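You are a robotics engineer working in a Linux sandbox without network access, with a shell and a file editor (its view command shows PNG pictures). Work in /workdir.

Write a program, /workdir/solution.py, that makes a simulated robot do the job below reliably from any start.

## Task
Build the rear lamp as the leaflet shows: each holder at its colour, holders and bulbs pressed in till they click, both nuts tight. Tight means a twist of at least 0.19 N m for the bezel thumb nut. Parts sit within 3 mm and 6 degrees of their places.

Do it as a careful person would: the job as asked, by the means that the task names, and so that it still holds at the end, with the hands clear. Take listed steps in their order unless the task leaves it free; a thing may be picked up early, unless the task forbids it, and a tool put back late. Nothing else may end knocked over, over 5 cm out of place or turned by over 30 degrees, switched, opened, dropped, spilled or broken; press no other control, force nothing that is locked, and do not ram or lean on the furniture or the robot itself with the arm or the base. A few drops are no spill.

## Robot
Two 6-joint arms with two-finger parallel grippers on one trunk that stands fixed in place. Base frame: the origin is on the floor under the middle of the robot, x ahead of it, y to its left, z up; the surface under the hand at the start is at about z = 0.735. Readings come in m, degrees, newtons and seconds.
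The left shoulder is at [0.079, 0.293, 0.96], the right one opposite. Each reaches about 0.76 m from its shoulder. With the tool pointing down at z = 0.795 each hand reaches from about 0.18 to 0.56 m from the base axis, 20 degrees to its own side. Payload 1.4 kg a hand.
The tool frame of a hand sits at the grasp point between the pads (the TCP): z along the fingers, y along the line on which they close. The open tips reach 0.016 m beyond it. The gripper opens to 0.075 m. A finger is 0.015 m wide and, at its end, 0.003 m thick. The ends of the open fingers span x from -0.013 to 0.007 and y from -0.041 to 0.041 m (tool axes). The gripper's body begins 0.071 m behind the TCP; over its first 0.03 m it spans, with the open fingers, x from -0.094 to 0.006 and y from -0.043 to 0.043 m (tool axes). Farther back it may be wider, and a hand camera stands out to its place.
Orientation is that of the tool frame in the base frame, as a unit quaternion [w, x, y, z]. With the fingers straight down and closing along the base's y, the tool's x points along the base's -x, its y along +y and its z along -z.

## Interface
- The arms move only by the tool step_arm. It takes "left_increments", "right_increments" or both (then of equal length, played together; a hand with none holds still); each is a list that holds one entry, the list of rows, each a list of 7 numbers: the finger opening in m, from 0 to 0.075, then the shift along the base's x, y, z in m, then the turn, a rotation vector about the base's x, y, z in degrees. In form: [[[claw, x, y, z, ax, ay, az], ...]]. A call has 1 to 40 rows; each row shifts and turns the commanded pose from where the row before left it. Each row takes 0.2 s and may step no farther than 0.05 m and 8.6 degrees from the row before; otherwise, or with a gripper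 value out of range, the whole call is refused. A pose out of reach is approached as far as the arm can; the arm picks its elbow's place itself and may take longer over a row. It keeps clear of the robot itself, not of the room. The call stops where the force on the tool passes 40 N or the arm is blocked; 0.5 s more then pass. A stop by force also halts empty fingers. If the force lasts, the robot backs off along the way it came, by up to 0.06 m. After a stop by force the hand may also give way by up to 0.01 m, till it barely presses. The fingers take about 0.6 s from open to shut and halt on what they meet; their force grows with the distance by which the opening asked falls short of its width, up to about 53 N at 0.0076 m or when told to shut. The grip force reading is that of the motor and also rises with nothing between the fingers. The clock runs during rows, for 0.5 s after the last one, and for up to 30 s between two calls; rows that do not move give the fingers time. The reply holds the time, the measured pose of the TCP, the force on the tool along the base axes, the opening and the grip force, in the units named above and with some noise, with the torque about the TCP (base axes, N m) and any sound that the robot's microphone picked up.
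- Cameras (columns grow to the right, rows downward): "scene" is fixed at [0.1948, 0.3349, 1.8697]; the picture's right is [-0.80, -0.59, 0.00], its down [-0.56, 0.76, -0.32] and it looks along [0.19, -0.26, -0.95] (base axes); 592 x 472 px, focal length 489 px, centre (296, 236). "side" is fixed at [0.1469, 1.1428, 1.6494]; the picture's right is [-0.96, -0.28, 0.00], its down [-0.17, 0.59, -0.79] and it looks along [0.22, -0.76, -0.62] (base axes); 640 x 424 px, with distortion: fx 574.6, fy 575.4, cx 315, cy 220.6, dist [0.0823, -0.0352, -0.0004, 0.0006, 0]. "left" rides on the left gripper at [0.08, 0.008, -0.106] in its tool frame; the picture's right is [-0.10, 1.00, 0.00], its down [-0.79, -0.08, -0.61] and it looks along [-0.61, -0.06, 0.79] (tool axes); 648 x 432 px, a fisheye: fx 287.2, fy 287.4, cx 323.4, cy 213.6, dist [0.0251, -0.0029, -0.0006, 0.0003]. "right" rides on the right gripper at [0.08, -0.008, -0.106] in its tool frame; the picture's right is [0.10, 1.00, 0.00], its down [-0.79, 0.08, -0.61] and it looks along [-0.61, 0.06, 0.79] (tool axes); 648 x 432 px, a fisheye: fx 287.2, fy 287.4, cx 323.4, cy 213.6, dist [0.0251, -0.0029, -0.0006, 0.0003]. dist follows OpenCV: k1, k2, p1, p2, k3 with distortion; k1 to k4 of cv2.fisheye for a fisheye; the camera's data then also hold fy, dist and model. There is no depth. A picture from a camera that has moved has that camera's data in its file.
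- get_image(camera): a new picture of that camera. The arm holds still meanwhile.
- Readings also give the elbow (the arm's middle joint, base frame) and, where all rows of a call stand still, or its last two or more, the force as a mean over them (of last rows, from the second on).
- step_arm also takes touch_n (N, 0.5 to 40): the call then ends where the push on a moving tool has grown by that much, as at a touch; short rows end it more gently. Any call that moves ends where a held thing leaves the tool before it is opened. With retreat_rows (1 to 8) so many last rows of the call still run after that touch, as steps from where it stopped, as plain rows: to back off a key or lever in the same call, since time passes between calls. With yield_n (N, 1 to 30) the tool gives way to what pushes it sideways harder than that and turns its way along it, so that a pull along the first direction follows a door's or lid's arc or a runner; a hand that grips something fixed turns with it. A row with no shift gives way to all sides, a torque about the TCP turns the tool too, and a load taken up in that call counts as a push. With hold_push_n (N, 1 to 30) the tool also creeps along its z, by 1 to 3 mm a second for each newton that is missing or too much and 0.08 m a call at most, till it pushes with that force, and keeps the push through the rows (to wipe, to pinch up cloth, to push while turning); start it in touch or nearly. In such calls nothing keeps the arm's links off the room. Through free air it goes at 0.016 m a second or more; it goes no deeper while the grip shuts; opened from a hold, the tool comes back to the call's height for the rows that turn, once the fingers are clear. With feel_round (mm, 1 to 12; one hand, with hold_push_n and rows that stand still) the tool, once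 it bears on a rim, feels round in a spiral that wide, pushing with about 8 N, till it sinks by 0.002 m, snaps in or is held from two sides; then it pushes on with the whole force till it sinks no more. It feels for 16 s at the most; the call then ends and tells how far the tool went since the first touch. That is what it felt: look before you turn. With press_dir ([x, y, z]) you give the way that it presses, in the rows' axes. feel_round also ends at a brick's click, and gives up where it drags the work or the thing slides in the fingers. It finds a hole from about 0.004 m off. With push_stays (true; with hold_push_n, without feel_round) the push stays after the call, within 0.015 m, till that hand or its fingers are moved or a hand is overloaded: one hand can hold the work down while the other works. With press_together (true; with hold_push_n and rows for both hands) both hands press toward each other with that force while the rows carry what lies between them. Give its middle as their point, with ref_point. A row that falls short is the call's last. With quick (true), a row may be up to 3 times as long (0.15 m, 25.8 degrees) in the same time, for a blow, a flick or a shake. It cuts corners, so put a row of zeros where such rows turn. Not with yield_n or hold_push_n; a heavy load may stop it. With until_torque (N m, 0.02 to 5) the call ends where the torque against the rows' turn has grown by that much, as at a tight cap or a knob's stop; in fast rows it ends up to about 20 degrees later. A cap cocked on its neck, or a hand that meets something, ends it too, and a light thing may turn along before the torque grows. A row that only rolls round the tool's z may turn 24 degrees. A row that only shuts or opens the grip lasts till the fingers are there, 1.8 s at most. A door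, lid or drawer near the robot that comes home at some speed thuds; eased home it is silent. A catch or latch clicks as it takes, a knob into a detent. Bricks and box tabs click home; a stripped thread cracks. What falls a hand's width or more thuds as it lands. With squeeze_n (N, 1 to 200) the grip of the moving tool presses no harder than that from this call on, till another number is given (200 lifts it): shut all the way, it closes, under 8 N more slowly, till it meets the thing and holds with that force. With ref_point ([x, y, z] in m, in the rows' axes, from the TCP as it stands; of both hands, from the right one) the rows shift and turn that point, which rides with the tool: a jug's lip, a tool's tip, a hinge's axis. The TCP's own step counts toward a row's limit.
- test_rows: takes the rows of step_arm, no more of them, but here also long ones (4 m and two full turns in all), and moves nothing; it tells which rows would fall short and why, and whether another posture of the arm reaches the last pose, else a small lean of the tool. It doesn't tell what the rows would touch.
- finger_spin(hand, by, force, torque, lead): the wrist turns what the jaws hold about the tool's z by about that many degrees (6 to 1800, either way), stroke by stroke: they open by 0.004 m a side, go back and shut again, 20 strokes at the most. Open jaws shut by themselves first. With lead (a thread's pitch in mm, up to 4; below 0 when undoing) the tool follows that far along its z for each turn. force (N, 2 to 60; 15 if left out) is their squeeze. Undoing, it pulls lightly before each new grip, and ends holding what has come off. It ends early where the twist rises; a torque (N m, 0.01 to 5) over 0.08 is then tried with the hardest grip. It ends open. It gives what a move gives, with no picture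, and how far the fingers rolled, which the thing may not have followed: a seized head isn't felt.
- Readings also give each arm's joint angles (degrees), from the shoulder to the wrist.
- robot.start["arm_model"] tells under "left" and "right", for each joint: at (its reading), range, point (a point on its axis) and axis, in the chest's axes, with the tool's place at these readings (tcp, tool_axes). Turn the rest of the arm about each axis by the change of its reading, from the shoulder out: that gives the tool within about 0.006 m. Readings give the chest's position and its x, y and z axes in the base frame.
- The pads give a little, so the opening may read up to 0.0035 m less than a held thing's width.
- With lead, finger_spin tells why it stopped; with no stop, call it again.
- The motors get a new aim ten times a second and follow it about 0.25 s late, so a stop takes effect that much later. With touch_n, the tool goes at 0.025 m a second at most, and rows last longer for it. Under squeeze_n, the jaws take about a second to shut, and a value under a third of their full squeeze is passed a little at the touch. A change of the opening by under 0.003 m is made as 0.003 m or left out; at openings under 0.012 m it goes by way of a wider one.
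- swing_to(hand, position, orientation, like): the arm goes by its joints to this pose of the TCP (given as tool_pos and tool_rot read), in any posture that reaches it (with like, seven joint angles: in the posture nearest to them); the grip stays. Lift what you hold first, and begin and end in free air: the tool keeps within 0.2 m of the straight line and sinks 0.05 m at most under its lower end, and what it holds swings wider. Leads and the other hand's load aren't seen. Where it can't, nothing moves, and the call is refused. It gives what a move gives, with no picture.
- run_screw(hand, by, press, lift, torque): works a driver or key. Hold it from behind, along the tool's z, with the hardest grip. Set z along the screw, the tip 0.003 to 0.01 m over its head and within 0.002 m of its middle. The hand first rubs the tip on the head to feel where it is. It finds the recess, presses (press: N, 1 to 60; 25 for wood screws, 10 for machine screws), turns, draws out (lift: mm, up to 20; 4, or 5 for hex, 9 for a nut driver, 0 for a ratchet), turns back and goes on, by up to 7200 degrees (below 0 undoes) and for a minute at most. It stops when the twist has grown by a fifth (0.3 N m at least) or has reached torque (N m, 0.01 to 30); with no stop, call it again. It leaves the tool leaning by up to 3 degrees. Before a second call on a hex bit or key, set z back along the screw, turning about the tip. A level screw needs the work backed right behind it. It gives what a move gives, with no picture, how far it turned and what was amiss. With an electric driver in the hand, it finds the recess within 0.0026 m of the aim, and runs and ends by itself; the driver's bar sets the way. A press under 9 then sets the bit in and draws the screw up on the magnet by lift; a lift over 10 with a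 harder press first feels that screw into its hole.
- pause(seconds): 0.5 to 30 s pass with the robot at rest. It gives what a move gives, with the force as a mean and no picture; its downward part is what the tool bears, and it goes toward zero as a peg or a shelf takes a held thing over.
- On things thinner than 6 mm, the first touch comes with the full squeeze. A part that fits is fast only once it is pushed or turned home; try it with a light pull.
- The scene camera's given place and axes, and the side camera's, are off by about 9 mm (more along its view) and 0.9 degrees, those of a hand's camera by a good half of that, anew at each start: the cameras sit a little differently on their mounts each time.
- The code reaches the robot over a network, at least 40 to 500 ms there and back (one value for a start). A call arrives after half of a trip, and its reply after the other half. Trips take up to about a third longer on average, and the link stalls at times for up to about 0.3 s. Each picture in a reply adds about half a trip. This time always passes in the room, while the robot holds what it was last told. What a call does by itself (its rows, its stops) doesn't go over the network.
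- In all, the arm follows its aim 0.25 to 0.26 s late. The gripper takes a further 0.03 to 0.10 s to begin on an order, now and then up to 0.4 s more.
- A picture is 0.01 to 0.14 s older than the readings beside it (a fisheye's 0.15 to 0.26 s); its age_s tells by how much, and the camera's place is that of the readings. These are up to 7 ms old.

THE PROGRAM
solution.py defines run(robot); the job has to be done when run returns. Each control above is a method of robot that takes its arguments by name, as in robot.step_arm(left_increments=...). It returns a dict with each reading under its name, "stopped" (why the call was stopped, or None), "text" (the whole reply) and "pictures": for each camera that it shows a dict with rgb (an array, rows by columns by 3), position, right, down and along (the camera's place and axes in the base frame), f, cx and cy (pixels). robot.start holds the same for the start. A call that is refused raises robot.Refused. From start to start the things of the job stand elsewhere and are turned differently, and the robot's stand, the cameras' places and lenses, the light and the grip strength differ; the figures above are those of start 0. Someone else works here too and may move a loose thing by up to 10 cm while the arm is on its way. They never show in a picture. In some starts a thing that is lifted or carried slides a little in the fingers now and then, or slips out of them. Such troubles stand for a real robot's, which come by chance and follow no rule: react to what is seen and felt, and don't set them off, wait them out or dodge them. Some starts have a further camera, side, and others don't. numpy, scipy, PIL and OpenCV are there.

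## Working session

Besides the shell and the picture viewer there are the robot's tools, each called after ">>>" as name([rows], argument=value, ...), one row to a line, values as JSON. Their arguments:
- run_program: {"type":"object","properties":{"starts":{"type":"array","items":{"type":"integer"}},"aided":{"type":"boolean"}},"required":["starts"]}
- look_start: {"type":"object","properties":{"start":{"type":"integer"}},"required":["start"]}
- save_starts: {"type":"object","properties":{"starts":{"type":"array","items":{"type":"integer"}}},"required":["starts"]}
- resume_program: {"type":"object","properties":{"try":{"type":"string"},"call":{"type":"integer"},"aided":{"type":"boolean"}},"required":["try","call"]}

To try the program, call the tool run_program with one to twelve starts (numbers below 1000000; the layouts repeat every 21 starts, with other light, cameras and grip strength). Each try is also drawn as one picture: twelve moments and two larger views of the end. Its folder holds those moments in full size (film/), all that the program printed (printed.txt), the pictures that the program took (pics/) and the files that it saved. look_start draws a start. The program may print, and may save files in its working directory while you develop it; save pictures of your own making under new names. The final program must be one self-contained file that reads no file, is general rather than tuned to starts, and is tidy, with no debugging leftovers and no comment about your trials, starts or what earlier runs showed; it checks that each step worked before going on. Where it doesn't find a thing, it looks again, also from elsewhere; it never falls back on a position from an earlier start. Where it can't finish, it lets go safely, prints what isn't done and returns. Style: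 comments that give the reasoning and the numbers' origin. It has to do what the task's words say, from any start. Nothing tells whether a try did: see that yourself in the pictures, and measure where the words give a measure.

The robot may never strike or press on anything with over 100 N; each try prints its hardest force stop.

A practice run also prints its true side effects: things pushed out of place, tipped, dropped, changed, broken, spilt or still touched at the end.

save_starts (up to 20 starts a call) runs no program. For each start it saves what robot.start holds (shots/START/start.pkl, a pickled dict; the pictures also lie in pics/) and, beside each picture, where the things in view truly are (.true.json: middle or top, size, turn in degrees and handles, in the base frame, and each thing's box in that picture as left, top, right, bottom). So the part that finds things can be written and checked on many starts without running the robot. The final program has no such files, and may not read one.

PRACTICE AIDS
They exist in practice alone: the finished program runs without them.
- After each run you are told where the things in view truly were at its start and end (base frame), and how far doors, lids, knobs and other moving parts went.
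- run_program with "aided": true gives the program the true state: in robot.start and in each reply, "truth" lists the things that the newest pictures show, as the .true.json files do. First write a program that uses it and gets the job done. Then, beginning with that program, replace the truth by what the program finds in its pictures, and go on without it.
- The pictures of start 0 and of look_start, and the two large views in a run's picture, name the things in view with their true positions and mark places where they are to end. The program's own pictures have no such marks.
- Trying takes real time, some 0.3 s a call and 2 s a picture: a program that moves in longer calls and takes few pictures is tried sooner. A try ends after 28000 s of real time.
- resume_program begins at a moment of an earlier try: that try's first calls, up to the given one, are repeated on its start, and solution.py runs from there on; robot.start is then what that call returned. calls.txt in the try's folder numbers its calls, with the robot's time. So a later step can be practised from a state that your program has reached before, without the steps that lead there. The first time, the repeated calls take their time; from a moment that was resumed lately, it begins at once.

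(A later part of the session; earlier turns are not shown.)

```bash
cd /workdir && head -c 29000 src/p9_job.py
```

```text
# ----------------------------------------------------------------------------------------------
# The job
# ----------------------------------------------------------------------------------------------

SHOWS = 0.3                     # least share of a body's edges that a picture has to bear out
STEPS = ([(("holder", colour), x) for colour, x in SOCKETS.items()]             # in the leaflet's order
         + [(("cup", "grey"), x) for x in SOCKETS.values()]
         + [(("bulb", colour), x) for colour, x in zip(("amber", "clear", "clear", "clear"), SOCKETS.values())]
         + [(("lens", colour), x) for colour, x in zip(("amber", "red", "red", "clear"), SOCKETS.values())]
         + [(("bezel", "grey"), 0)] + [(("nut", "brass"), x) for x in STUDS])
# Where a hole is tried: the pictures give it within about a millimetre, and it takes from as far.
SEEK = np.concatenate([turn(2, 2 * np.pi * (np.arange(n) + r) / n)[..., 0] * r * MM for r, n in ((0, 2), (1.3, 4), (2.5, 6))])


class Load:
    """A body in a hand: its pose in the tool's frame as it was taken, and as it was last seen."""

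    def __init__(self, body, grip, taken, lag):
        self.body, self.grip, self.taken, self.held = body, grip, taken, taken
        self.lag = lag                   # of the arm's joints, before the load last touched anything

    @property
    def skin(self):
        return self.held.out(self.body.skin)

    def tool_for(self, place):
        return place @ self.held.inv()

    def fitted(self, view, guess, start):
        tool, body = view.tool, self.body
        body.pose = tool @ guess
        body.expect([1 * MM, 0.4 * MM, 1 * MM], [1 * DEG, 1.5 * DEG, 1 * DEG], tool.R).pose = tool @ start
        fit([view], [body], view_sd=FIXED, reaches=(3, 2))
        view.put(tool)
        return agreement([view], body)[0], tool.inv() @ body.pose

    def follow(self, view):
        """Finds the body between the fingers. The pads hold it on their middle plane, in which it
        may slide and turn. One camera hardly sees a slide along its line of sight, so there it is
        taken to have gone the way its weight pulls; and only a much better fit is believed."""
        body, tool, centre = self.body, view.tool, self.held.out(self.grip.hold.out([0, 0, TIP / 2]))
        share, held = self.fitted(view, self.taken, self.held)
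        slides, tries = np.arange(-3, 13, 0.75)[:, None] * MM * unit(-tool.R[2] * [1, 0, 1]), []
        for pitch in span(24 * DEG, 4 * DEG):
            turned = Pose(centre, turn(1, pitch)) @ Pose(-centre) @ self.held
            body.pose = tool @ turned
            score = support([view], body, slides @ tool.R.T) - 0.003 * (np.linalg.norm(slides, axis=1) / MM + abs(pitch) / DEG)
            tries.append((score.max(), turned.shifted(slides[score.argmax()])))
        start = max(tries, key=lambda t: t[0])[1]
        if np.linalg.norm(start.p - held.p) > 1.5 * MM:
            better, slid = self.fitted(view, start, start)
            log("SLID?", share, better, slid.minus(self.held) / s6)   #D
            if better > max(share + 0.15, 0.5):
                log("SLID")   #D
                share, held, self.taken = better, slid, start
        self.held, body.pose = held, tool @ held
        log("in hand", share, self.held.minus(self.taken) / s6, dbg.truth(body, tool))   #D
        return share


class Job(Bench):
    def __init__(self, robot):
        super().__init__(robot)
        self.loads, self.done = {}, []

    # ---- handling --------------------------------------------------------------------------

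    def lower(self, hand, goal, heights):
        """Comes down in steps, each of which makes up for what the last one missed."""
        for height in heights:
            self.rig.line(hand, goal.shifted(way_out(goal) * height * MM), 8 * MM if height > 10 else 4 * MM)
        log("   lowered", heights[-1], self.rig.tool(hand).minus(goal.shifted(way_out(goal) * heights[-1] * MM)) / s6, "lag", self.rig.lag(hand) / DEG)   #D

    def rise(self, hand, height):
        tool = self.rig.tool(hand)
        self.rig.line(hand, tool.shifted(way_out(tool) * height), 6 * MM)

    def reach_for(self, body, grip, alone=True):
        """Brings the open fingers round a body, looking twice on the way that it is still there."""
        hand, goal = grip.hand, lambda: body.pose @ grip.hold
        self.travel(hand, goal().shifted(way_out(goal()) * 55 * MM), alone=alone)
        self.rig.opening[hand] = grip.opening
        for heights in ((42,), (22,)):
            self.lower(hand, goal(), heights)
            if isinstance(body, Part):
                body.expect([1.5 * MM, 1.5 * MM, 0.3 * MM], [1 * DEG] * 3)
            else:
                body.expect_level(2 * MM, 1 * DEG)
            if self.sight(hand, [body]) < SHOWS:
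                raise Trouble("the thing is no longer where it was")
        self.hover(hand, goal(), 11 * MM)
        self.lower(hand, goal(), (4, 0))
        if (self.rig.tool(hand).p - goal().p)[2] > 2 * MM:
            self.lower(hand, goal(), (0,))
        if (self.rig.tool(hand).p - goal().p)[2] > 3 * MM:
            raise Trouble("the hand has met something on its way down")

    def shut(self, body, grip, squeeze):
        hand = grip.hand
        self.rig.set_fingers(hand, 0, squeeze_n=squeeze)
        self.rig.set_fingers(hand, 0)
        log("shut", self.rig.width(hand) / MM, "of", grip.width / MM, self.rig.reply[hand + "_grasp_force"], self.rig.tool(hand).minus(body.pose @ grip.hold) / s6)   #D
        self.loads[hand] = Load(body, grip, self.rig.tool(hand).inv() @ body.pose, self.rig.lag(hand))
        if not self.holds(hand):
            raise Trouble("the fingers did not get a proper hold")
        return self.loads[hand]

    def holds(self, hand):
        """The pads give by up to 3.5 mm (task sheet)."""
        return -5 * MM < self.rig.width(hand) - self.loads[hand].grip.width < 2.5 * MM

    def pick_up(self, body, grip, squeeze):
        self.reach_for(body, grip)
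        load = self.shut(body, grip, squeeze)
        load.taken = load.held = load.taken.shifted(-EY * load.taken.out(grip.hold.p)[1])       # the pads centre it
        self.room.bodies.remove(body)
        self.rise(grip.hand, 45 * MM)
        self.check_load(grip.hand)
        return load

    def check_load(self, hand):
        view = self.rig.look(hand)
        shown = self.holds(hand) and self.loads[hand].follow(view) > 0.2
        snap("hand", view, [self.loads[hand].body], (), view.tool.out([0, 0, 0.01]), 90)   #D
        if not shown:
            raise Trouble("the thing has slipped in the fingers")
        return view

    def let_go(self, hand):
        """Opens as far as there is room, and leaves upward."""
        rig, load = self.rig, self.loads.pop(hand)
        tool = rig.tool(hand)
        load.body.pose = tool @ load.held
        openings = np.minimum(load.grip.width + np.array([20 * MM, 14 * MM, LET_GO]), WIDE)
        rig.set_fingers(hand, next((w for w in openings if self.room.clearance(rig.arms[hand], stack([tool]), w, without=[load.body])[0] > 3 * MM), openings[-1]))
        if load.body not in self.room.bodies:
            self.room.bodies.append(load.body)
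        self.rise(hand, 40 * MM)

    def set_down(self, hand, place):
        load = self.loads[hand]
        self.travel(hand, load.tool_for(place.shifted(EZ * 35 * MM)), load.skin)
        self.check_load(hand)
        self.lower(hand, load.tool_for(place), (15, 6, -1))
        self.let_go(hand)

    def recover(self):
        """Frees the hands after a step has gone wrong."""
        for hand in HANDS:
            load = self.loads.get(hand)
            if load and load.body not in self.room.bodies and self.rig.width(hand) > 4 * MM:
                self.rise(hand, 15 * MM)
                self.lay_aside(hand)
            elif load:
                self.let_go(hand)
            elif lowest(stack([self.rig.tool(hand)]), WIDE)[0] < OVER_PARTS:
                self.rise(hand, 30 * MM)

    def lay_aside(self, hand):
        """Sets whatever is in the hand down on bare table, just as it hangs."""
        load, arm, tool = self.loads[hand], self.arms[hand], self.rig.tool(hand)
        spot = free_spot(self.room, [arm])
        turned = Pose(R=turn(2, SPINS) @ tool.R @ load.held.R)
        lows = turned.out(load.body.skin)[..., 2].min(1)
        places = Pose(spot - (turned.R @ load.body.shape.middle) * [1, 1, 0] - EZ * lows[:, None], turned.R)
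        places = places.shifted(EZ * max(0, 2 * MM - lowest(places @ load.held.inv(), WIDE).min()))
        goal = load.tool_for(places[self.room.strain(arm, places @ load.held.inv(), load.grip.width).argmin()])
        self.travel(hand, goal.shifted(EZ * 35 * MM), load.skin)
        self.lower(hand, goal, (15, 6, 1))
        self.let_go(hand)

    # ---- the housing -----------------------------------------------------------------------

    def bring_housing(self):
        """Where it lies, the arms cannot press straight down on the sockets. Both hands carry it
        by its posts to the place between them that each reaches from end to end."""
        rig, housing = self.rig, self.housing
        homes = [flat(x, y, TABLE, np.sign(housing.pose.yaw) * np.pi / 2) for x, y in grid([0.30, 0.29, 0.28, 0.31, 0.27], [0, -0.015, 0.015])]
        free = [min(Body(HOUSING, home).distance(body.pose.out(body.skin)).min() for body in self.room.others(housing, *self.fitted)) for home in homes]
        home = homes[np.argmax(np.minimum(free, 30 * MM))]
        log("home", home.p, np.array(free) / MM)   #D
        posts = []
        for hand in HANDS:
            x = max(STUDS, key=lambda x: SIDE[hand] * housing.pose.out([x * MM, 0, 0])[1])
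            holds = grips(np.array([x, 0, 37]) * MM, 9 * MM, span(50 * DEG, 10 * DEG) - housing.pose.yaw, span(40 * DEG, 5 * DEG))
            cost, opening = taking(self.room, self.arms[hand], housing, holds, 18 * MM)
            k = np.argmin(cost + self.room.strain(self.arms[hand], home @ holds, 30 * MM, [housing]))
            if not np.isfinite(cost[k]):
                raise Trouble("the housing's posts are out of reach")
            posts.append(Grip(hand, holds[k], 18 * MM, opening[k]))
        for grip in posts:
            self.reach_for(housing, grip, alone=grip is posts[0])
        loads = [self.shut(housing, grip, 200) for grip in posts]
        stops = [housing.pose, housing.pose.shifted(EZ * 35 * MM), home.shifted(EZ * 35 * MM), home.shifted(EZ * 8 * MM), home]
        for start, goal, pace in zip(stops, stops[1:], (6 * MM, 12 * MM, 6 * MM, 2 * MM)):
            rig.run({load.grip.hand: [rig.command_for(load.grip.hand, load.tool_for(pose), load.lag)
                                      for pose in between(start, goal, pace) + [goal]] for load in loads})
            log("carry", [rig.tool(l.grip.hand).minus(l.tool_for(goal))[:3] / MM for l in loads], [rig.width(h) for h in HANDS])   #D
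        for hand in HANDS:
            rig.set_fingers(hand, 40 * MM)
        self.loads, housing.pose = {}, home
        for hand in HANDS:
            self.rise(hand, 65 * MM)
        self.find_housing(0.02)

    def find_housing(self, half):
        old = self.housing.pose
        views = [view for x in (-0.07, 0.07) for view in self.look_round([], old.out([x, 0, 0.03]), 3)]
        self.housing.pose = search_flat(views, HOUSING, TABLE, old.p[0] + np.array([-half, half]), old.p[1] + np.array([-half, half]),
                                        old.yaw + span(4 * half, 0.5 * DEG)).pose
        self.ride()
        fit(views, [self.housing.expect_level(5 * MM, 2 * DEG)], self.room.bodies)
        self.ride()
        log("housing", self.housing.pose.p * 1000, self.housing.pose.yaw / DEG, agreement(views, self.housing, self.room.bodies), np.array([v.tool.minus(v.reckoned()) / s6 for v in views]))   #D

    # ---- round parts -----------------------------------------------------------------------

    def seat(self, kind, x):
        return self.housing.pose @ flat(x * MM, 0, kind.seat)

    def fit_part(self, sort, x, attempt):
        """Takes a part to its seat, by way of the table as often as it has to be gripped anew."""
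        kind, arms = KINDS[sort[0]], list(self.arms.values())
        last, skip = self.seat(kind, x).p, attempt // 2
        for lay_price in (7, 15, 30, 60):          # laying it down again and again would lead nowhere
            part = self.find(sort, last, skip)
            seat = self.seat(kind, x)
            grip = plan_grip(self.room, arms, part, seat, lay_price)
            load, arm = self.pick_up(part, grip, kind.squeeze), self.arms[grip.hand]
            grip.hold = load.held.inv()
            _, purpose, place = plan_place(self.room, arm, part, grip, seat, relay_spot(self.room, arms, arm, part, seat), lay_price, leeway=5 * DEG)
            log("purpose", purpose)   #D
            if purpose is None:
                raise Trouble(f"there is no place for the {part} in this grip")
            if purpose in ("home", "loose"):
                return self.assemble(grip.hand, self.housing.pose.inv() @ place, x, purpose == "loose")
            self.set_down(grip.hand, place)
            last, skip = place.p, 0
        raise Trouble(f"the {part} does not come to lie so that it can be put in")

    def line_up(self, hand, place, heights):
        """Brings the load down over its place in the housing's frame, looking at both at each height."""
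        load = self.loads[hand]
        goal = lambda height: load.tool_for((self.housing.pose @ place).shifted(EZ * height))
        self.travel(hand, goal(heights[0] + 15 * MM), load.skin)
        for height in heights:
            self.lower(hand, goal(height), (0,))
            view = self.check_load(hand)
            lamp = Body(LAMP if load.body is self.bezel else HOUSING, self.housing.pose).expect_level(1.5 * MM, 0.5 * DEG)
            if self.sight(hand, [lamp], view, [load.body]) < SHOWS:
                raise Trouble("the housing is no longer where it was")
            self.housing.pose = lamp.pose
            self.ride()
        return goal(0)

    def assemble(self, hand, place, x, loosely):
        part = self.loads[hand].body
        kind, entry = part.kind, part.kind.entry - part.kind.seat
        goal = self.line_up(hand, place, (entry + 16 * MM, entry + 7 * MM))
        if kind.name == "nut":
            self.screw_on(hand, goal, entry)
        elif kind.name in ("holder", "bulb"):
            goal = self.insert(hand, goal, entry)
            home = not loosely and self.press(hand, goal)
            if loosely:
                self.push(hand, goal.shifted(EZ * 3 * MM), 2)
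                self.ease(hand)
            self.let_go(hand)
            if not (home or self.press_again(part, place) or self.press_again(part, place)):
                raise Trouble(f"the {part} does not click")
        else:
            goal = self.insert(hand, goal, entry)
            self.push(hand, goal, 3)
            self.ease(hand)
            self.let_go(hand)
            self.check_seat(hand, part, place)
        self.fitted[part] = place
        self.ride()

    def push(self, hand, goal, newtons):
        """Leads the load to where it is with the tool at this pose, and on with this force."""
        load = self.loads[hand]
        stopped = self.rig.push(hand, goal, load.lag, newtons, (goal @ load.held).out(load.body.shape.middle))
        log("   push", ((goal @ load.held).p[2] - TABLE) / MM, newtons, "->", (self.rig.tool(hand) @ load.held).minus(goal @ load.held) / s6, self.rig.force(hand), stopped or "")   #D
        return stopped

    def ease(self, hand):
        """Takes the force off, or the hand would spring down as it opens."""
        self.push(hand, self.rig.tool(hand), 0)

    def insert(self, hand, goal, entry):
        """Feels for the way in, `entry` above the seat. Returns the goal as it has been felt."""
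        rig, load = self.rig, self.loads[hand]
        for offset in SEEK:
            target = goal.shifted(offset)
            self.hover(hand, target, entry + 2.5 * MM)
            load.lag = rig.lag(hand)
            self.push(hand, target.shifted(EZ * (entry - 2 * MM)), 0)
            self.push(hand, target.shifted(EZ * max(entry - 7 * MM, 0)), 9 if load.body.kind.name == "holder" else 2)
            if (rig.tool(hand).p - goal.p)[2] < entry - 3 * MM:
                return goal.shifted((rig.tool(hand).p - goal.p) * [0.5, 0.5, 0] + offset / 2)
            self.push(hand, target.shifted(EZ * (entry + 6 * MM)), 0)
        raise Trouble(f"the {load.body} does not go in")

    def press(self, hand, goal):
        """Presses harder and harder till it clicks; push fits take up to 25 N (task sheet)."""
        heard = self.rig.clicks
        for newtons in (10, 15, 20, 25, 30, 35):
            if self.push(hand, goal, newtons) or self.rig.clicks > heard:
                break
        self.ease(hand)
        return self.rig.clicks > heard

    def hover(self, hand, goal, height):
        """Each move ends about 0.7 mm off by chance, so it is repeated till it has come out well."""
        for above in (2, 1, 0.5, 0, 0):
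            self.rig.line(hand, goal.shifted(EZ * (height + above * MM)), 3 * MM)
            off = self.rig.tool(hand).p - goal.p - EZ * height
            if np.linalg.norm(off[:2]) < 0.7 * MM and off[2] < 2 * MM:
                break
        log("   hover", above, off / MM)   #D

    def press_again(self, part, place):
        """Takes a bulb that stands loosely in its holder by an upright grip, and presses it home."""
        kind, holds = part.kind, grips(EZ * part.kind.grips[0], part.kind.bite, SPINS, [0])
        part.pose = (self.housing.pose @ place).shifted(EZ * 3 * MM)
        options = [(*taking(self.room, arm, part, holds, kind.width), hand) for hand, arm in self.arms.items()]
        cost, opening, hand = min(options, key=lambda option: option[0].min())
        grip = Grip(hand, holds[cost.argmin()], kind.width, opening[cost.argmin()], True)
        self.reach_for(part, grip)
        self.shut(part, grip, kind.squeeze)
        home = self.press(hand, self.rig.tool(hand).shifted(-EZ * 3 * MM))
        self.let_go(hand)
        return home

    def check_seat(self, hand, part, place):
        view = self.rig.look(hand)
        self.sight(hand, [self.housing.expect_level(1.5 * MM, 0.5 * DEG)], view)
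        part.pose = self.housing.pose @ place
        shifts = span(12 * MM, 0.75 * MM)[:, None] * EZ
        part.pose = part.pose.shifted(shifts[support([view], part, shifts, self.room.bodies).argmax()])
        fit([view], [part.expect([0.7 * MM, 0.7 * MM, 3 * MM], [3 * DEG] * 3)], self.room.bodies, (3, 2), view_sd=FIXED)
        off, share = part.pose.minus(self.housing.pose @ place), agreement([view], part, self.room.bodies)[0]
        log("SEAT", part, off / s6, share)   #D
        snap("seat", view, [part], self.room.bodies, part.middle, 70)   #D
        if share < SHOWS or np.linalg.norm(off[:3]) > 2.5 * MM or np.linalg.norm(off[3:5]) > 5 * DEG:
            raise Trouble(f"the {part} does not sit right")

    def screw_on(self, hand, goal, entry):
        rig, load = self.rig, self.loads[hand]
        goal = self.insert(hand, goal, entry)
        dbg.keep(self, "nut on stud")   #D
        for i in range(10):
            reply = rig.call("finger_spin", hand=hand, by=1800, force=15, torque=0.26, lead=1.0)
            rig.aim[hand], rig.opening[hand] = rig.reading(hand), rig.width(hand)
            v = rig.look(hand); snap('nut', v, [], (), v.tool.out([0, 0, 0.01]), 100)   #D
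            log("   spun", dbg.nuts(), rig.tool(hand).minus(goal) / s6, rig.joints(hand) / DEG, rig.reply['t'], rig.width(hand), rig.force(hand))   #D
            if reply["stopped"]:
                break
        self.let_go(hand)

    # ---- the bezel -------------------------------------------------------------------------

    def find_bezel(self):
        bezel = self.bezel
        for half, turning in ((0.01, 3 * DEG), (0.13, 40 * DEG)):
            old, views = bezel.pose, []
            for x, y in grid(span(0.1, 0.1), span(half, 0.12)):
                self.look_round(views, old.out([x, y, 0]), 2)
            self.register(views)
            found = [search_flat(views, BEZEL, z, old.p[0] + np.array([-half, half]), old.p[1] + np.array([-half, half]), old.yaw + span(turning, 0.7 * DEG))
                     for z in {old.p[2], TABLE}]
            for body in found:
                fit(views, [body], self.room.others(bezel))
            share, body = max(((agreement(views, body, self.room.others(bezel))[0], body) for body in found), key=lambda f: f[0])
            log("bezel", share, body.pose.p * 1000, body.pose.yaw / DEG)   #D
            if share > 0.38:
                bezel.pose = body.pose
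                return
        raise Missing("the bezel is not to be found")

    def fit_bezel(self, attempt):
        """On the lamp the lenses fill its holes, so it has to be held across its width. An arm can
        do that only near by: from the rest it is first fetched by its middle web."""
        bezel, seat = self.bezel, flat(0, 0, POST_TOP * MM)
        for _ in range(2):
            self.find_bezel()
            places = self.housing.pose @ seat @ Pose(np.zeros((2, 3)), turn(2, [0, np.pi]))
            cost, grip, place = plan_carry(self.room, self.arms.values(), bezel, ACROSS_BEZEL, 66 * MM, places)
            log("across", cost)   #D
            if cost < 8:
                self.pick_up(bezel, grip, 200)
                return self.lay_bezel(grip.hand, self.housing.pose.inv() @ place)
            cost, grip, place = plan_carry(self.room, self.arms.values(), bezel, BY_WEB, 18 * MM, *bezel_spots(self.room, self.arms.values(), bezel))
            log("web", cost, place and place.p, place and place.yaw / DEG)   #D
            if grip is None:
                break
            self.pick_up(bezel, grip, 200)
            self.set_down(grip.hand, place)
            bezel.pose = flat(*bezel.pose.p[:2], TABLE, bezel.pose.yaw)
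            dbg.keep(self, "bezel staged")   #D
        raise Trouble("the bezel cannot be gripped")

    def lay_bezel(self, hand, place):
        """The studs have 0.75 mm of play in their holes, too little to hit every time. So the bezel
        rests lightly on them and is stirred in widening circles till both its ends have sunk."""
        rig, load, entry = self.rig, self.loads[hand], (STUD_TOP - POST_TOP) * MM
        goal = self.line_up(hand, place, (entry + 16 * MM, entry + 7 * MM))
        self.hover(hand, goal, entry + 3 * MM)
        load.lag = rig.lag(hand)
        self.push(hand, goal.shifted(EZ * (entry - 2 * MM)), 0)
        if not any(self.stir(hand, goal, entry - 9 * MM, radius * MM) < entry - 4.5 * MM for radius in (0, 2, 3, 4, 5)):
            self.push(hand, goal.shifted(EZ * (entry + 10 * MM)), 0)
            raise Trouble("the bezel does not go over the studs")
        felt = goal.nudged(rig.tool(hand).minus(goal) * [1, 1, 0, 0, 0, 1])
        for height in (10, 2, -3):
            self.stir(hand, felt, height * MM, 1.5 * MM)
        self.ease(hand)
        self.let_go(hand)
        self.check_seat(hand, self.bezel, place)
        self.fitted[self.bezel] = place
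        self.ride()

    def stir(self, hand, goal, height, radius):
        """Two circles at this height over the goal, in which the bezel also swings its ends by about
        as much. Returns how high its higher end is then."""
        rig, load = self.rig, self.loads[hand]
        steps = [np.r_[radius * np.cos(a), radius * np.sin(a), height, 0, 0, 5 * radius * np.sin(2.5 * a)]
                 for a in np.arange(24 if radius else 1) * np.pi / 6] + [np.r_[0, 0, height, 0, 0, 0]] * 2
        rig.run({hand: [rig.command_for(hand, goal.nudged(step), load.lag) for step in steps]})
        holes = np.outer(STUDS, EX) * MM
        log("   stir", height / MM, radius / MM, ((rig.tool(hand) @ load.held).out(holes) - (goal @ load.held).out(holes)) / MM @ EZ)   #D
        return ((rig.tool(hand) @ load.held).out(holes) - (goal @ load.held).out(holes))[:, 2].max()

    # ---- all of it -------------------------------------------------------------------------

    def persist(self, step, *arguments):
        for attempt in range(6):
            try:
                return step(*arguments, attempt)
            except Missing:
                raise
            except Trouble as trouble:
                log("TROUBLE", trouble)   #D
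                last = trouble
                self.recover()
        raise last

    def work(self):
        if not self.room.bodies:   #D
            self.survey()   #D
            dbg.keep(self, "surveyed")   #D
        if self.housing.pose.p[0] > 0.33:
            self.bring_housing()
        for sort, x in STEPS[len(self.done):]:
            dbg.keep(self, f"{len(self.done)} {sort} {x} t={self.rig.reply['t']}")   #D
            self.persist(*([self.fit_bezel] if sort[0] == "bezel" else [self.fit_part, sort, x]))
            self.done.append((sort, x))


def run(robot):
    job = Job(robot)
    job = dbg.resume(job, robot)   #D
    if dbg.experiment(job, globals()): return   #D
    try:
        job.work()
    except Trouble as trouble:
        print("Not done:", trouble)
```

```bash
cd /workdir && tail -c +29001 src/p9_job.py; cat dev/dbg.py dev/build.py dev/x1.py dev/e2.py
```

```text
import numpy as np,cv2,pickle,time,os
np.set_printoptions(precision=2,suppress=True,linewidth=220)
OUT=None;CLOCK=[None];N=[0]
s6=np.r_[[1e-3]*3,[np.pi/180]*3]
def log(*a):
    global OUT
    if OUT is None: OUT=open('out.txt' if '/runs/' in os.getcwd() else '/dev/null','w')
    print(f'[{N[0]}]',*[f'{x:.2f}' if isinstance(x,(float,np.floating)) else x for x in a],file=OUT,flush=True)
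def heard(r,control):
    N[0]+=1
    L=[l for l in r.get('text','').split('\n') if l and not l.startswith(('left_','right_','t:','chest','left joints','right joints','stops so'))]
    if L and control!='get_image': log('   >>',control,' / '.join(L)[:600])
def snap(name,view,bodies,others=(),at=None,half=90):
    if '/runs/' not in os.getcwd(): return
    im=(255*(view.rgb/255)**0.7).astype(np.uint8);o=np.zeros(2);k=1.5
    if at is not None:
        k=2.5;o=np.round(view.project(at)-half).astype(int);im=cv2.warpAffine(im,np.float32([[1,0,-o[0]],[0,1,-o[1]]]),(2*half,2*half))
    im=cv2.resize(im,None,fx=k,fy=k,interpolation=cv2.INTER_CUBIC)
    for b in bodies:
        l,t,n=b.visible_edges(view,[*bodies,*others])
        for u in (view.project(b.pose.out(l))-o+0.5)*k-0.5: cv2.circle(im,(int(u[0]*8),int(u[1]*8)),7,(255,0,255),-1,cv2.LINE_AA,3)
    os.makedirs('dbg',exist_ok=True);cv2.imwrite(f'dbg/{N[0]:04d}_{name}.jpg',im[...,::-1])
def keep(job,tag):
    """checkpoint for resume_program"""
    if '/runs/' not in os.getcwd(): return
    g=job.rig;r,rep=g.robot,g.reply;g.robot=None;g.reply=None
    import sys;mod=type(job).__module__
    os.makedirs('ck',exist_ok=True)
    def plain(x,seen={}):
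        return x
    try: open(f'ck/{N[0]}.pkl','wb').write(dumps(job))
    finally: g.robot,g.reply=r,rep
    log('checkpoint',tag)
import io
def dumps(job,G=None):
    G=G or type(job).__init__.__globals__;names={id(v):k for k,v in G.items() if type(v).__name__=='Shape' or isinstance(v,type)}
    names.update({id(v):'KINDS:'+k for k,v in G['KINDS'].items()})
    class P(pickle.Pickler):
        def persistent_id(self,o):
            if id(o) in names and (not isinstance(o,type) or o.__module__==G['Pose'].__module__): return names[id(o)]
    f=io.BytesIO();P(f,2).dump(job);return f.getvalue()
def loads(path,G):
    class U(pickle.Unpickler):
        def persistent_load(self,n): return G['KINDS'][n[6:]] if n.startswith('KINDS:') else G[n]
    return U(open(path,'rb')).load()
def resume(job,robot):
    """if /workdir/tmp/resume names a checkpoint, and this is a resumed try, go on from it"""
    if robot.start['t']>1 and os.path.exists('/workdir/tmp/resume'):
        p=open('/workdir/tmp/resume').read().strip();job=loads(p,type(job).__init__.__globals__);job.rig.robot=robot;job.rig.reply=robot.start;N[0]=int(os.path.basename(p)[:-4])
    return job
def experiment(job,G):
    if job.rig.robot.start['t']>1 and os.path.exists('/workdir/tmp/exp.py'):
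        G['job']=job;exec(open('/workdir/tmp/exp.py').read(),G);return True
def stock(views,bodies,wanted,xs,ys,hints,G):
    if '/runs/' not in os.getcwd(): return
    os.makedirs('stock',exist_ok=True);C=[v.cache for v in views]
    for v in views: v.cache={}
    open(f'stock/{N[0]}.pkl','wb').write(dumps((views,wanted,bodies,xs,ys,hints),G))
    for v,c in zip(views,C): v.cache=c
TRUTH=[None]
_heard=heard
def heard(r,control):
    _heard(r,control)
    if r.get('truth'): TRUTH[0]=r['truth']
def truth(body,tool):
    T=TRUTH[0]
    if not T: return ''
    T=T['things'] if isinstance(T,dict) else T
    m=body.pose.out(body.kind.middle) if hasattr(body,'kind') else body.middle
    t=min(T,key=lambda t:np.linalg.norm(np.array(t['centre'])-m));d=np.array(t['centre'])-m
    if np.linalg.norm(d)>0.035: return ''
    return f"TRUE d {np.round(d*1000,1)} tilt {t.get('tilt')} mine {np.degrees(np.arccos(min(1,body.pose.axis[2]))):.1f}"
def nuts():
    T=TRUTH[0]
    if not T: return ''
    T=T['things'] if isinstance(T,dict) else T
    return [(x['centre'],x['yaw'],x['tilt']) for x in T if 'nut' in x['name'] or 'housing' in x['name']]
"""build.py -> dev/S.py (with #D lines);  build.py dev -> also solution.py with the #D lines;  build.py final -> solution.py without"""
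import glob,sys,re
def source(): return ''.join(open(f).read() for f in sorted(glob.glob('/workdir/src/p*.py')))
if __name__=='__main__':
    s=source();open('/workdir/dev/S.py','w').write(s)
    if sys.argv[1:]==['dev']: open('/workdir/solution.py','w').write(s.rstrip()+'\n')
    if sys.argv[1:]==['final']: open('/workdir/solution.py','w').write(re.sub(r'\n{4,}','\n\n\n',''.join(l for l in s.splitlines(True) if not l.rstrip().endswith('#D'))).rstrip()+'\n')
import sys,time
sys.path.insert(0,'/workdir/dev')
import build;open('/workdir/dev/S.py','w').write(build.source())
import S,dbg,vw
from S import *
def crop(view,bodies,at,half=40,k=3,others=()):
    im=(255*(view.rgb/255)**0.7).astype(np.uint8);o=np.round(view.project(at)-half).astype(int);im=cv2.warpAffine(im,np.float32([[1,0,-o[0]],[0,1,-o[1]]]),(2*half,2*half))
    im=cv2.resize(im,None,fx=k,fy=k,interpolation=cv2.INTER_CUBIC)
    for b in bodies:
        l,t,n=b.visible_edges(view,[*bodies,*others])
        for u in (view.project(b.pose.out(l))-o+0.5)*k-0.5: cv2.circle(im,(int(u[0]*8),int(u[1]*8)),6,(255,0,255),-1,cv2.LINE_AA,3)
    return im
def stock(path): return dbg.loads(path,vars(S))
if __name__=='__main__':
    views,wanted,bodies,xs,ys,hints=stock('/workdir/runs/017_start0/stock/155.pkl')
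    for v in views: blank_out(v,bodies)
    c=np.array([.447,-.383,.7666]);U=views_of(views,c,0.012)
    p=Part(('bulb','clear'),flat(c[0],c[1],TABLE+0.0073))
    C=candidates(U,p.sort,p.pose,bodies);print([(m,q.middle) for m,q in C]);p=C[-1][1]
    print(agreement(U,p,bodies),paint_share(U,p,bodies))
    votes=Votes(views,xs,ys);P=votes.peaks(p.sort,bodies,20);print(np.array(P)*1000)
    c2=np.array([.815,.182,.7477]);U2=views_of(views,c2,0.012)
    vw.grid([crop(v,[p],c) for v in U]+[crop(v,[],c2) for v in U2],7)
def pic(job,path,opening):
    import json;from PIL import Image
    p=json.load(open(path+'.json'));p['rgb']=np.array(Image.open(path+'.png').convert('RGB'));h=path.split('_')[-1]
    return View(p,job.arms[h],job.rig.mount[h],opening)
from sub import sub
def cut(f,a,b,new):
    f='/workdir/src/'+f;s=open(f).read();i=s.index(a);j=s.index(b,i) if b else len(s);open(f,'w').write(s[:i]+new+s[j:])
if __name__=='__main__':
  cut('p5b_parts.py','def refine(','def rack_places(','''def refine(views, part, others, resting=False):
    """Fits a part to the views, which stay as they were, and rates the result. One that rests
    squarely on something keeps its height and tilt, and is the likelier for it."""
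    tools = [view.tool for view in views]
    part.expect(*(([3 * MM, 3 * MM, 0.2 * MM], [0.2 * DEG, 0.2 * DEG, 8 * DEG]) if resting else ([3 * MM] * 3, [6 * DEG] * 3)))
    fit(views, [part], others, (3, 2), view_sd=VIEW_SD / 2)
    merit = rating(views, part, others) + usualness(part.pose.axis) + 0.06 * resting
    for view, tool in zip(views, tools):
        view.put(tool)
    return merit - 0.04 * max(abs(unrest(part.kind, part.pose, others)) / MM - 1.2, 0)


def at_rest(kind, pose, bodies):
    """The pose set square on what is under it, standing or lying, if it is near such a rest."""
    tilt = min((0, kind.lies, np.pi), key=lambda tilt: abs(np.arccos(np.clip(pose.axis[2], -1, 1)) - tilt))
    R, pivot = turn(2, np.arctan2(*pose.axis[1::-1])) @ turn(1, tilt), EZ * kind.grips[0]
    heights = span(6 * MM, 0.4 * MM)[:, None] * EZ
    poses = Pose(pose.out(pivot) - R @ pivot + heights, np.tile(R, (len(heights), 1, 1)))
    wobble = np.abs(unrest(kind, poses, bodies))
    return poses[wobble.argmin()] if wobble.min() < 1 * MM and angle_between(R[:, 2], pose.axis) < 25 * DEG else None


def candidates(views, sort, pose, others):
    """The part fitted freely from this pose and, where it can, set square: (merit, part) for each."""
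    free = Part(sort, pose)
    found = [(refine(views, free, others), free)]
    square = at_rest(free.kind, pose, others) or at_rest(free.kind, free.pose, others)
    if square:
        part = Part(sort, square)
        found.append((refine(views, part, others, True), part))
    for merit, part in found: part.merit = merit   #D
    return found


''')
  sub('src/p5b_parts.py','''                    part = Part(sort, pose)
                    rated.append((refine(near, part, others), part))
                    part.merit = rated[-1][0]   #D
''','''                    rated += candidates(near, sort, pose, others)
''')
  sub('src/p7_plan.py','balls += [(x, y, -78, 17)','balls += [(x, y, -78, 20)')
  sub('src/p7_plan.py','''    for play in (11 * MM, 7 * MM, 4 * MM):
        options.append(room.strain(arm, poses, min(width + play, WIDE)))''','''    for play, price in ((11 * MM, 0), (7 * MM, 0.7), (4 * MM, 2.5)):
        options.append(room.strain(arm, poses, min(width + play, WIDE)) + price)''')
  sub('src/p7_plan.py','np.where(gap > -1.5 * MM,','np.where(gap > -1 * MM,')
  sub('src/p7_plan.py','destinations(arm, part.kind, grip.final,','destinations(room, arm, part, grip.final,')
  cut('p7_plan.py','def destinations(',None,'''def destinations(room, arm, part, final, seat, spot, leaning, lay_price, leeway):
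    """Where a hold with this lean can bring a part: purpose, its price, the poses, their own prices."""
    kind = part.kind
    if final and abs(leaning) < MOST_LEAN[kind.name] + leeway:
        yield "home", abs(leaning), spun(seat), 0
    elif final and kind.name == "bulb" and abs(leaning) < 66 * DEG:
        yield "loose", 1.5 + (leaning < 0), spun(seat), 0       # leaning backward, the globe hides the holder
    # The hand can lean by some 40 degrees either way before it meets the table, which is hardly enough
    # to stand up a lying part. Let go a little askew, the part rights itself: it would topple at 25.
    for askew in np.array([0, 6, 12]) * DEG if kind.name != "bulb" and abs(leaning) < 66 * DEG else ():
        R = turn(2, SPINS) @ turn(1, np.sign(leaning) * askew)
        yield "stand", 2.5 + 20 * leeway + (askew / (9 * DEG)) ** 2, set_on(kind, spot, R), 0
    if abs(leaning) > 25 * DEG:
        places = set_on(kind, spot, turn(2, SPINS) @ turn(1, np.sign(leaning) * kind.lies))
        toward = np.arctan2(places.axis[:, 1], places.axis[:, 0]) + np.pi
        after = places.out(EZ[None] * kind.grips[0])[:, 0], lean(toward, 40 * DEG)       # the hold that will stand it up
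        after = Pose(after[0] - after[1][..., 2] * (TIP - kind.bite), after[1])
        yield "lay", lay_price + 20 * leeway, places, np.minimum(room.strain(arm, after, kind.width + LET_GO, [part]), 6) - 0.8


def set_on(kind, spot, R):
    """The poses with these axes at which a part touches the table with its middle over the spot."""
    return Pose(spot - R @ kind.middle - EZ * ((kind.skin - kind.middle) @ R[0, 2]).min(), R)


''')
  cut('p9_job.py','    def follow(','class Job(','''    def fitted(self, view, guess, start):
        tool, body = view.tool, self.body
        body.pose = tool @ guess
        body.expect([1 * MM, 0.4 * MM, 1 * MM], [1 * DEG, 1.5 * DEG, 1 * DEG], tool.R).pose = tool @ start
        fit([view], [body], view_sd=FIXED, reaches=(3, 2))
        view.put(tool)
        return agreement([view], body)[0], tool.inv() @ body.pose

    def follow(self, view):
        """Finds the body between the fingers. The pads hold it on their middle plane, in which it
        may slide and turn. One camera hardly sees a slide along its line of sight, so there it is
        taken to have gone the way its weight pulls; and only a much better fit is believed."""
        body, tool, centre = self.body, view.tool, self.held.out(self.grip.hold.out([0, 0, TIP / 2]))
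        share, held = self.fitted(view, self.taken, self.held)
        slides, tries = np.arange(-3, 13, 0.75)[:, None] * MM * unit(-tool.R[2] * [1, 0, 1]), []
        for pitch in span(24 * DEG, 4 * DEG):
            turned = Pose(centre, turn(1, pitch)) @ Pose(-centre) @ self.held
            body.pose = tool @ turned
            score = support([view], body, slides @ tool.R.T) - 0.003 * (np.linalg.norm(slides, axis=1) / MM + abs(pitch) / DEG)
            tries.append((score.max(), turned.shifted(slides[score.argmax()])))
        start = max(tries, key=lambda t: t[0])[1]
        if np.linalg.norm(start.p - held.p) > 1.5 * MM:
            better, slid = self.fitted(view, start, start)
            log("SLID?", share, better, slid.minus(self.held) / s6)   #D
            if better > max(share + 0.15, 0.5):
                log("SLID")   #D
                share, held, self.taken = better, slid, start
        self.held, body.pose = held, tool @ held
        log("in hand", share, self.held.minus(self.taken) / s6, dbg.truth(body, tool))   #D
        return share


''')
  cut('p9_job.py','        self.lower(hand, goal(), (12, 5, 0))','    def shut(','''        self.hover(hand, goal(), 11 * MM)
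        self.lower(hand, goal(), (4, 0))
        if (self.rig.tool(hand).p - goal().p)[2] > 2 * MM:
            self.lower(hand, goal(), (0,))
        if (self.rig.tool(hand).p - goal().p)[2] > 3 * MM:
            raise Trouble("the hand has met something on its way down")

''')
  sub('src/p9_job.py','''        load.taken = load.held = load.taken.shifted(EY * (load.taken.out(grip.hold.p) - grip.hold.inv().out(grip.hold.p))[1] * -1)
''','''        load.taken = load.held = load.taken.shifted(-EY * load.taken.out(grip.hold.p)[1])       # the pads centre it
''')
  sub('src/p9_job.py','''        shown = self.holds(hand) and self.loads[hand].follow(view) > SHOWS
''','''        shown = self.holds(hand) and self.loads[hand].follow(view) > 0.2
''')
  cut('p9_job.py','    def assemble(','    def insert(','''    def assemble(self, hand, place, x, loosely):
        part = self.loads[hand].body
        kind, entry = part.kind, part.kind.entry - part.kind.seat
        goal = self.line_up(hand, place, (entry + 16 * MM, entry + 7 * MM))
        if kind.name == "nut":
            self.screw_on(hand, goal, entry)
        elif kind.name in ("holder", "bulb"):
            goal = self.insert(hand, goal, entry)
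            home = not loosely and self.press(hand, goal)
            if loosely:
                self.push(hand, goal.shifted(EZ * 3 * MM), 2)
                self.ease(hand)
            self.let_go(hand)
            if not (home or self.press_again(part, place) or self.press_again(part, place)):
                raise Trouble(f"the {part} does not click")
        else:
            goal = self.insert(hand, goal, entry)
            self.push(hand, goal, 3)
            self.ease(hand)
            self.let_go(hand)
            self.check_seat(hand, part, place)
        self.fitted[part] = place
        self.ride()

''')
  cut('p9_job.py','    def insert(','    def hover(','''    def push(self, hand, goal, newtons):
        """Leads the load to where it is with the tool at this pose, and on with this force."""
        load = self.loads[hand]
        stopped = self.rig.push(hand, goal, load.lag, newtons, (goal @ load.held).out(load.body.shape.middle))
        log("   push", ((goal @ load.held).p[2] - TABLE) / MM, newtons, "->", (self.rig.tool(hand) @ load.held).minus(goal @ load.held) / s6, self.rig.force(hand), stopped or "")   #D
        return stopped

    def ease(self, hand):
        """Takes the force off, or the hand would spring down as it opens."""
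        self.push(hand, self.rig.tool(hand), 0)

    def insert(self, hand, goal, entry):
        """Feels for the way in, `entry` above the seat. Returns the goal as it has been felt."""
        rig, load = self.rig, self.loads[hand]
        for offset in SEEK:
            target = goal.shifted(offset)
            self.hover(hand, target, entry + 2.5 * MM)
            load.lag = rig.lag(hand)
            self.push(hand, target.shifted(EZ * (entry - 2 * MM)), 0)
            self.push(hand, target.shifted(EZ * max(entry - 7 * MM, 0)), 9 if load.body.kind.name == "holder" else 2)
            if (rig.tool(hand).p - goal.p)[2] < entry - 3 * MM:
                return goal.shifted((rig.tool(hand).p - goal.p) * [0.5, 0.5, 0] + offset / 2)
            self.push(hand, target.shifted(EZ * (entry + 6 * MM)), 0)
        raise Trouble(f"the {load.body} does not go in")

    def press(self, hand, goal):
        """Presses harder and harder till it clicks; push fits take up to 25 N (task sheet)."""
        heard = self.rig.clicks
        for newtons in (10, 15, 20, 25, 30, 35):
            if self.push(hand, goal, newtons) or self.rig.clicks > heard:
                break
        self.ease(hand)
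        return self.rig.clicks > heard

''')
  cut('p9_job.py','''        load = self.shut(part, grip, kind.squeeze)
        self.insert(''','    def check_seat(','''        load = self.shut(part, grip, kind.squeeze)
        home = self.press(hand, self.rig.tool(hand).shifted(-EZ * 3 * MM))
        self.let_go(hand)
        return home

''')
  sub('src/p9_job.py','''        load = self.shut(part, grip, kind.squeeze)
        home''','''        self.shut(part, grip, kind.squeeze)
        home''')
  sub('src/p9_job.py','''            raise Trouble(f"the {part} does not sit right")
        self.fitted[part] = place
''','''            raise Trouble(f"the {part} does not sit right")

    def screw_on(self, hand, goal, entry):
        self.hover(hand, goal, entry + 2.5 * MM)
        self.loads[hand].lag = self.rig.lag(hand)
        dbg.keep(self, "nut over stud")   #D
        raise Missing("stop")

    # ---- the bezel -------------------------------------------------------------------------

    def find_bezel(self):
        bezel = self.bezel
        for half, turning in ((0.01, 3 * DEG), (0.13, 40 * DEG)):
            old, views = bezel.pose, []
            for x, y in grid(span(0.1, 0.1), span(half, 0.12)):
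                self.look_round(views, old.out([x, y, 0]), 2)
            self.register(views)
            found = [search_flat(views, BEZEL, z, old.p[0] + np.array([-half, half]), old.p[1] + np.array([-half, half]), old.yaw + span(turning, 0.7 * DEG))
                     for z in {old.p[2], TABLE}]
            for body in found:
                fit(views, [body], self.room.others(bezel))
            share, body = max(((agreement(views, body, self.room.others(bezel))[0], body) for body in found), key=lambda f: f[0])
            log("bezel", share, body.pose.p * 1000, body.pose.yaw / DEG)   #D
            if share > 0.55:
                bezel.pose = body.pose
                return
        raise Missing("the bezel is not to be found")

    def fit_bezel(self, attempt):
        """On the lamp the lenses fill its holes, so it has to be held across its width. An arm can
        do that only near by: from the rest it is first fetched by its middle web."""
        bezel, seat = self.bezel, flat(0, 0, POST_TOP * MM)
        for _ in range(2):
            self.find_bezel()
            places = self.housing.pose @ seat @ Pose(np.zeros((2, 3)), turn(2, [0, np.pi]))
            cost, grip, place = plan_carry(self.room, self.arms.values(), bezel, ACROSS_BEZEL, 66 * MM, places)
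            log("across", cost)   #D
            if cost < 8:
                self.pick_up(bezel, grip, 200)
                return self.lay_bezel(grip.hand, self.housing.pose.inv() @ place)
            cost, grip, place = plan_carry(self.room, self.arms.values(), bezel, BY_WEB, 18 * MM, *bezel_spots(self.room, self.arms.values(), bezel))
            log("web", cost, place and place.p, place and place.yaw / DEG)   #D
            if grip is None:
                break
            self.pick_up(bezel, grip, 200)
            self.set_down(grip.hand, place)
            bezel.pose = flat(*bezel.pose.p[:2], TABLE, bezel.pose.yaw)
            dbg.keep(self, "bezel staged")   #D
        raise Trouble("the bezel cannot be gripped")

    def lay_bezel(self, hand, place):
        entry, load = (STUD_TOP - POST_TOP) * MM, self.loads[hand]
        goal = self.line_up(hand, place, (entry + 16 * MM, entry + 7 * MM))
        self.hover(hand, goal, entry + 2.5 * MM)
        load.lag = self.rig.lag(hand)
        dbg.keep(self, "bezel over studs")   #D
        raise Missing("stop")
''')
  sub('src/p9_job.py','''            if sort[0] == "bezel":
                return
            self.persist(self.fit_part, sort, x)
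''','''            self.persist(*([self.fit_bezel] if sort[0] == "bezel" else [self.fit_part, sort, x]))
''')
  sub('src/p9_job.py','''    def __init__(self, body, grip, taken):
        self.body, self.grip, self.taken, self.held = body, grip, taken, taken
''','''    def __init__(self, body, grip, taken, lag):
        self.body, self.grip, self.taken, self.held = body, grip, taken, taken
        self.lag = lag                   # of the arm's joints, before the load last touched anything
''')
  sub('src/p9_job.py','Load(body, grip, self.rig.tool(hand).inv() @ body.pose)','Load(body, grip, self.rig.tool(hand).inv() @ body.pose, self.rig.lag(hand))')
  sub('src/p9_job.py','''        loads, lags = [self.shut(housing, grip, 200) for grip in posts], {hand: rig.lag(hand) for hand in HANDS}''','''        loads = [self.shut(housing, grip, 200) for grip in posts]''')
  sub('src/p9_job.py','lags[load.grip.hand])','load.lag)')
  open('/workdir/src/p7_plan.py','a').write('''# Holds on the bezel, a plate of 5 mm: across its width, with the fingertips just over what it lies
# on, and through its two middle holes, which lets the hand lean as far as the reach needs.
ACROSS_BEZEL = grips(EZ * 2.5 * MM, 2 * MM, [0, np.pi], np.array([-7, -3, 3]) * DEG)
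BY_WEB = grips(EZ * 2.5 * MM, 5 * MM, [np.pi / 2, -np.pi / 2], np.arange(0, 54, 3) * DEG)


def plan_carry(room, arms, body, holds, width, places, extra=0):
    """The best hand, hold and place for carrying a flat body: cost, grip and place."""
    best = np.inf, None, None
    for arm in arms:
        poses, opening = body.pose @ holds, min(width + 11 * MM, WIDE)
        cost = room.strain(arm, poses.shifted(EZ * 3 * MM), opening, [body])
        for k in np.argsort(cost)[:4]:
            if cost[k] < best[0]:
                lifted = places.shifted(EZ * max(0, -lowest(places[:1] @ holds[k], width)[0]))
                total = cost[k] + room.strain(arm, (lifted @ holds[k]).shifted(EZ * 3 * MM), opening, [body]) + extra
                if total.min() < best[0]:
                    best = total.min(), Grip(arm.hand, holds[k], width, opening), lifted[total.argmin()]
    return best


def bezel_spots(room, arms, bezel):
    """Bare places on the table where the bezel can be taken across its width, and their prices."""
    x, y, yaw = grid(np.arange(0.39, 0.48, 0.015), span(0.24, 0.03), bezel.pose.yaw + span(45 * DEG, 7.5 * DEG)).T
    places = Pose(np.c_[x, y, np.full(len(x), TABLE)], turn(2, yaw))
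    rim = places.out(bezel.skin[bezel.skin[:, 2] > 0]) + EZ * 20 * MM
    free = np.minimum(np.min([body.distance(rim - EZ * 20 * MM).min(1) for body in room.others(bezel)], 0), 25 * MM)
    keep = np.nonzero(free > max(free.max() - 10 * MM, 3 * MM))[0]
    after = np.min([room.strain(arm, (places[keep] @ ACROSS_BEZEL[k]).shifted(EZ * 4 * MM), WIDE, [bezel]) for arm in arms for k in (0, 3)], 0)
    return places[keep], after + (25 * MM - free[keep]) / (10 * MM)


''')
  sub('src/p7_plan.py','''    rim = places.out(bezel.skin[bezel.skin[:, 2] > 0]) + EZ * 20 * MM
    free = np.minimum(np.min([body.distance(rim - EZ * 20 * MM).min(1)''','''    rim = places.out(bezel.skin[bezel.skin[:, 2] > 0])
    free = np.minimum(np.min([body.distance(rim).min(1)''')
```

```bash
cd /workdir && ls runs | tail -12; for r in runs/01[89]* runs/02*; do echo $r $(ls $r/ck 2>/dev/null | sort -n | tr '\n' ' '); done; cat tmp/resume; ls tmp; tail -30 runs/021*/out.txt | cut -c1-220
```

```text
012_start111
013_start0
014_start0
015_start0
016_start0
017_start0
018_start0
019_start0
020_start0
021_start0
022_start0
023_start1
runs/018_start0 920.pkl 995.pkl 1036.pkl 1075.pkl 1114.pkl 1199.pkl
runs/019_start0 1199.pkl 1281.pkl
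runs/020_start0
runs/021_start0 1232.pkl 1350.pkl
runs/022_start0 1350.pkl 1440.pkl
runs/023_start1 161.pkl 209.pkl 307.pkl 454.pkl
/workdir/runs/021_start0/ck/1350.pkl
a.png
a.txt
all13.pkl
b.png
b.txt
ba1_005_start0.pkl
ba1_005_start13.pkl
ba1_006_start13.pkl
ba_005_start0.pkl
ba_005_start13.pkl
ba_006_start13.pkl
cal2_005_start0.pkl
cal2_005_start13.pkl
cal_005_start0.pkl
cal_005_start13.pkl
data
items13.pkl
m.png
m0.png
m1.png
m2.png
m3.png
o1
o2
parts0.pkl
prof
resume
x4.out
[1321] sight q [56.81 42.64 78.78 58.16 -2.53 33.64] 0.63 117 drift [-0.13  0.18  0.68  0.22 -0.02  0.03] moved in tool [ 0.74 -0.28 -0.08  0.12  0.22  0.14]
[1326]    hover 0 [-0.46  0.12  0.65]
[1326] TRIAL (-1.5, -1.5, -0.4) [31.85 31.47] [-0.46  0.12 31.65 -0.06  0.1  -0.4 ]
[1327]    push 75.00 0 -> [ 0.4   1.04  1.18  0.09 -0.04 -0.07] [ 0.5   0.42 -1.13] 
[1327] [26.92 27.45]
[1328]    push 70.00 0 -> [ 0.44  0.76  1.23  0.16 -0.28  0.11] [-0.18  0.32 -0.68] 
[1328] [21.75 22.71]
[1330]    push 61.00 0 -> [ 0.19  1.05  1.    0.16 -0.28  0.11] [ 0.24 -0.22 -1.19] 
[1330] deep [12.54 13.47] TRUE d [ 11.4  -3.7 -22.2] tilt 1 mine 0.3
[1331]    push 85.00 0 -> [-0.76 -1.8  -7.98 -0.52  0.28  0.15] [-0.15  0.86 -2.1 ] 
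[1331] up [29.51 26.54]
[1333]    lowered 0 [ 0.32  0.76  5.07  0.18 -0.11 -0.14] lag [-0.4  -0.97 -0.65  0.12  0.26  0.71]
[1334] in hand 0.86 [-1.81  0.01  0.48 -0.62  0.41  0.58] TRUE d [11.3 -0.7 -2.5] tilt 1 mine 0.6
[1334] sight q [56.45 41.26 78.26 59.73 -2.53 33.53] 0.67 172 drift [ 0.06  0.3  -0.39  0.05 -0.06 -0.  ] moved in tool [ 0.5   0.77 -1.14 -0.12 -0.14 -0.08]
[1335]    lowered 0 [ 0.93  1.36 -0.57  0.25  0.07  0.15] lag [-0.34 -1.19 -0.35  0.26  0.06  0.5 ]
[1336] in hand 0.83 [-2.02  0.04  0.82 -0.65  0.16  0.64] TRUE d [12.1 -0.5 -2.3] tilt 0 mine 0.4
[1336] sight q [56.45 41.2  80.57 56.79 -2.56 33.82] 0.65 131 drift [-0.05  0.16 -0.51  0.04 -0.03 -0.  ] moved in tool [-0.01 -0.05 -0.26  0.02 -0.06 -0.08]
[1341]    hover 0 [1.14 0.06 0.98]
[1341] TRIAL (1, -1, 0.8) [31.64 32.32] [ 1.14  0.06 31.98  0.12 -0.09 -0.13]
[1342]    push 75.00 0 -> [ 1.75  1.93  4.56  0.49 -0.47 -0.03] [-0.02 -0.55 -1.25] 
[1342] [29.18 31.95]
[1343]    push 70.00 0 -> [ 2.58  2.3   6.95  0.49 -0.48 -0.11] [ 0.06  0.28 -0.38] 
[1343] [26.56 29.34]
[1344] dither 2 [21.58 23.49] [ 0.29  1.99 22.54  0.34 -0.02 -0.38] [-1.1 -0.9 -1.5]
[1346]    push 61.00 0 -> [ 0.36  2.35  6.61  0.41 -0.1  -0.54] [-0.48 -0.07 -0.24] 
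[1346] deep [17.45 19.77] TRUE d [ 12.1  -1.5 -17.3] tilt 1 mine 0.4
[1347]    push 49.00 2 -> [ 0.2   2.05  9.69  0.41 -0.1  -0.37] [-1.14 -1.44  3.72] 
[1347] seat [ 8.53 10.86]
[1348]    push 58.69 0 -> [-0.22  0.7   1.42 -0.08  0.07 -0.17] [-0.82 -1.21 -1.66] 
[1350] checkpoint bezel on
```

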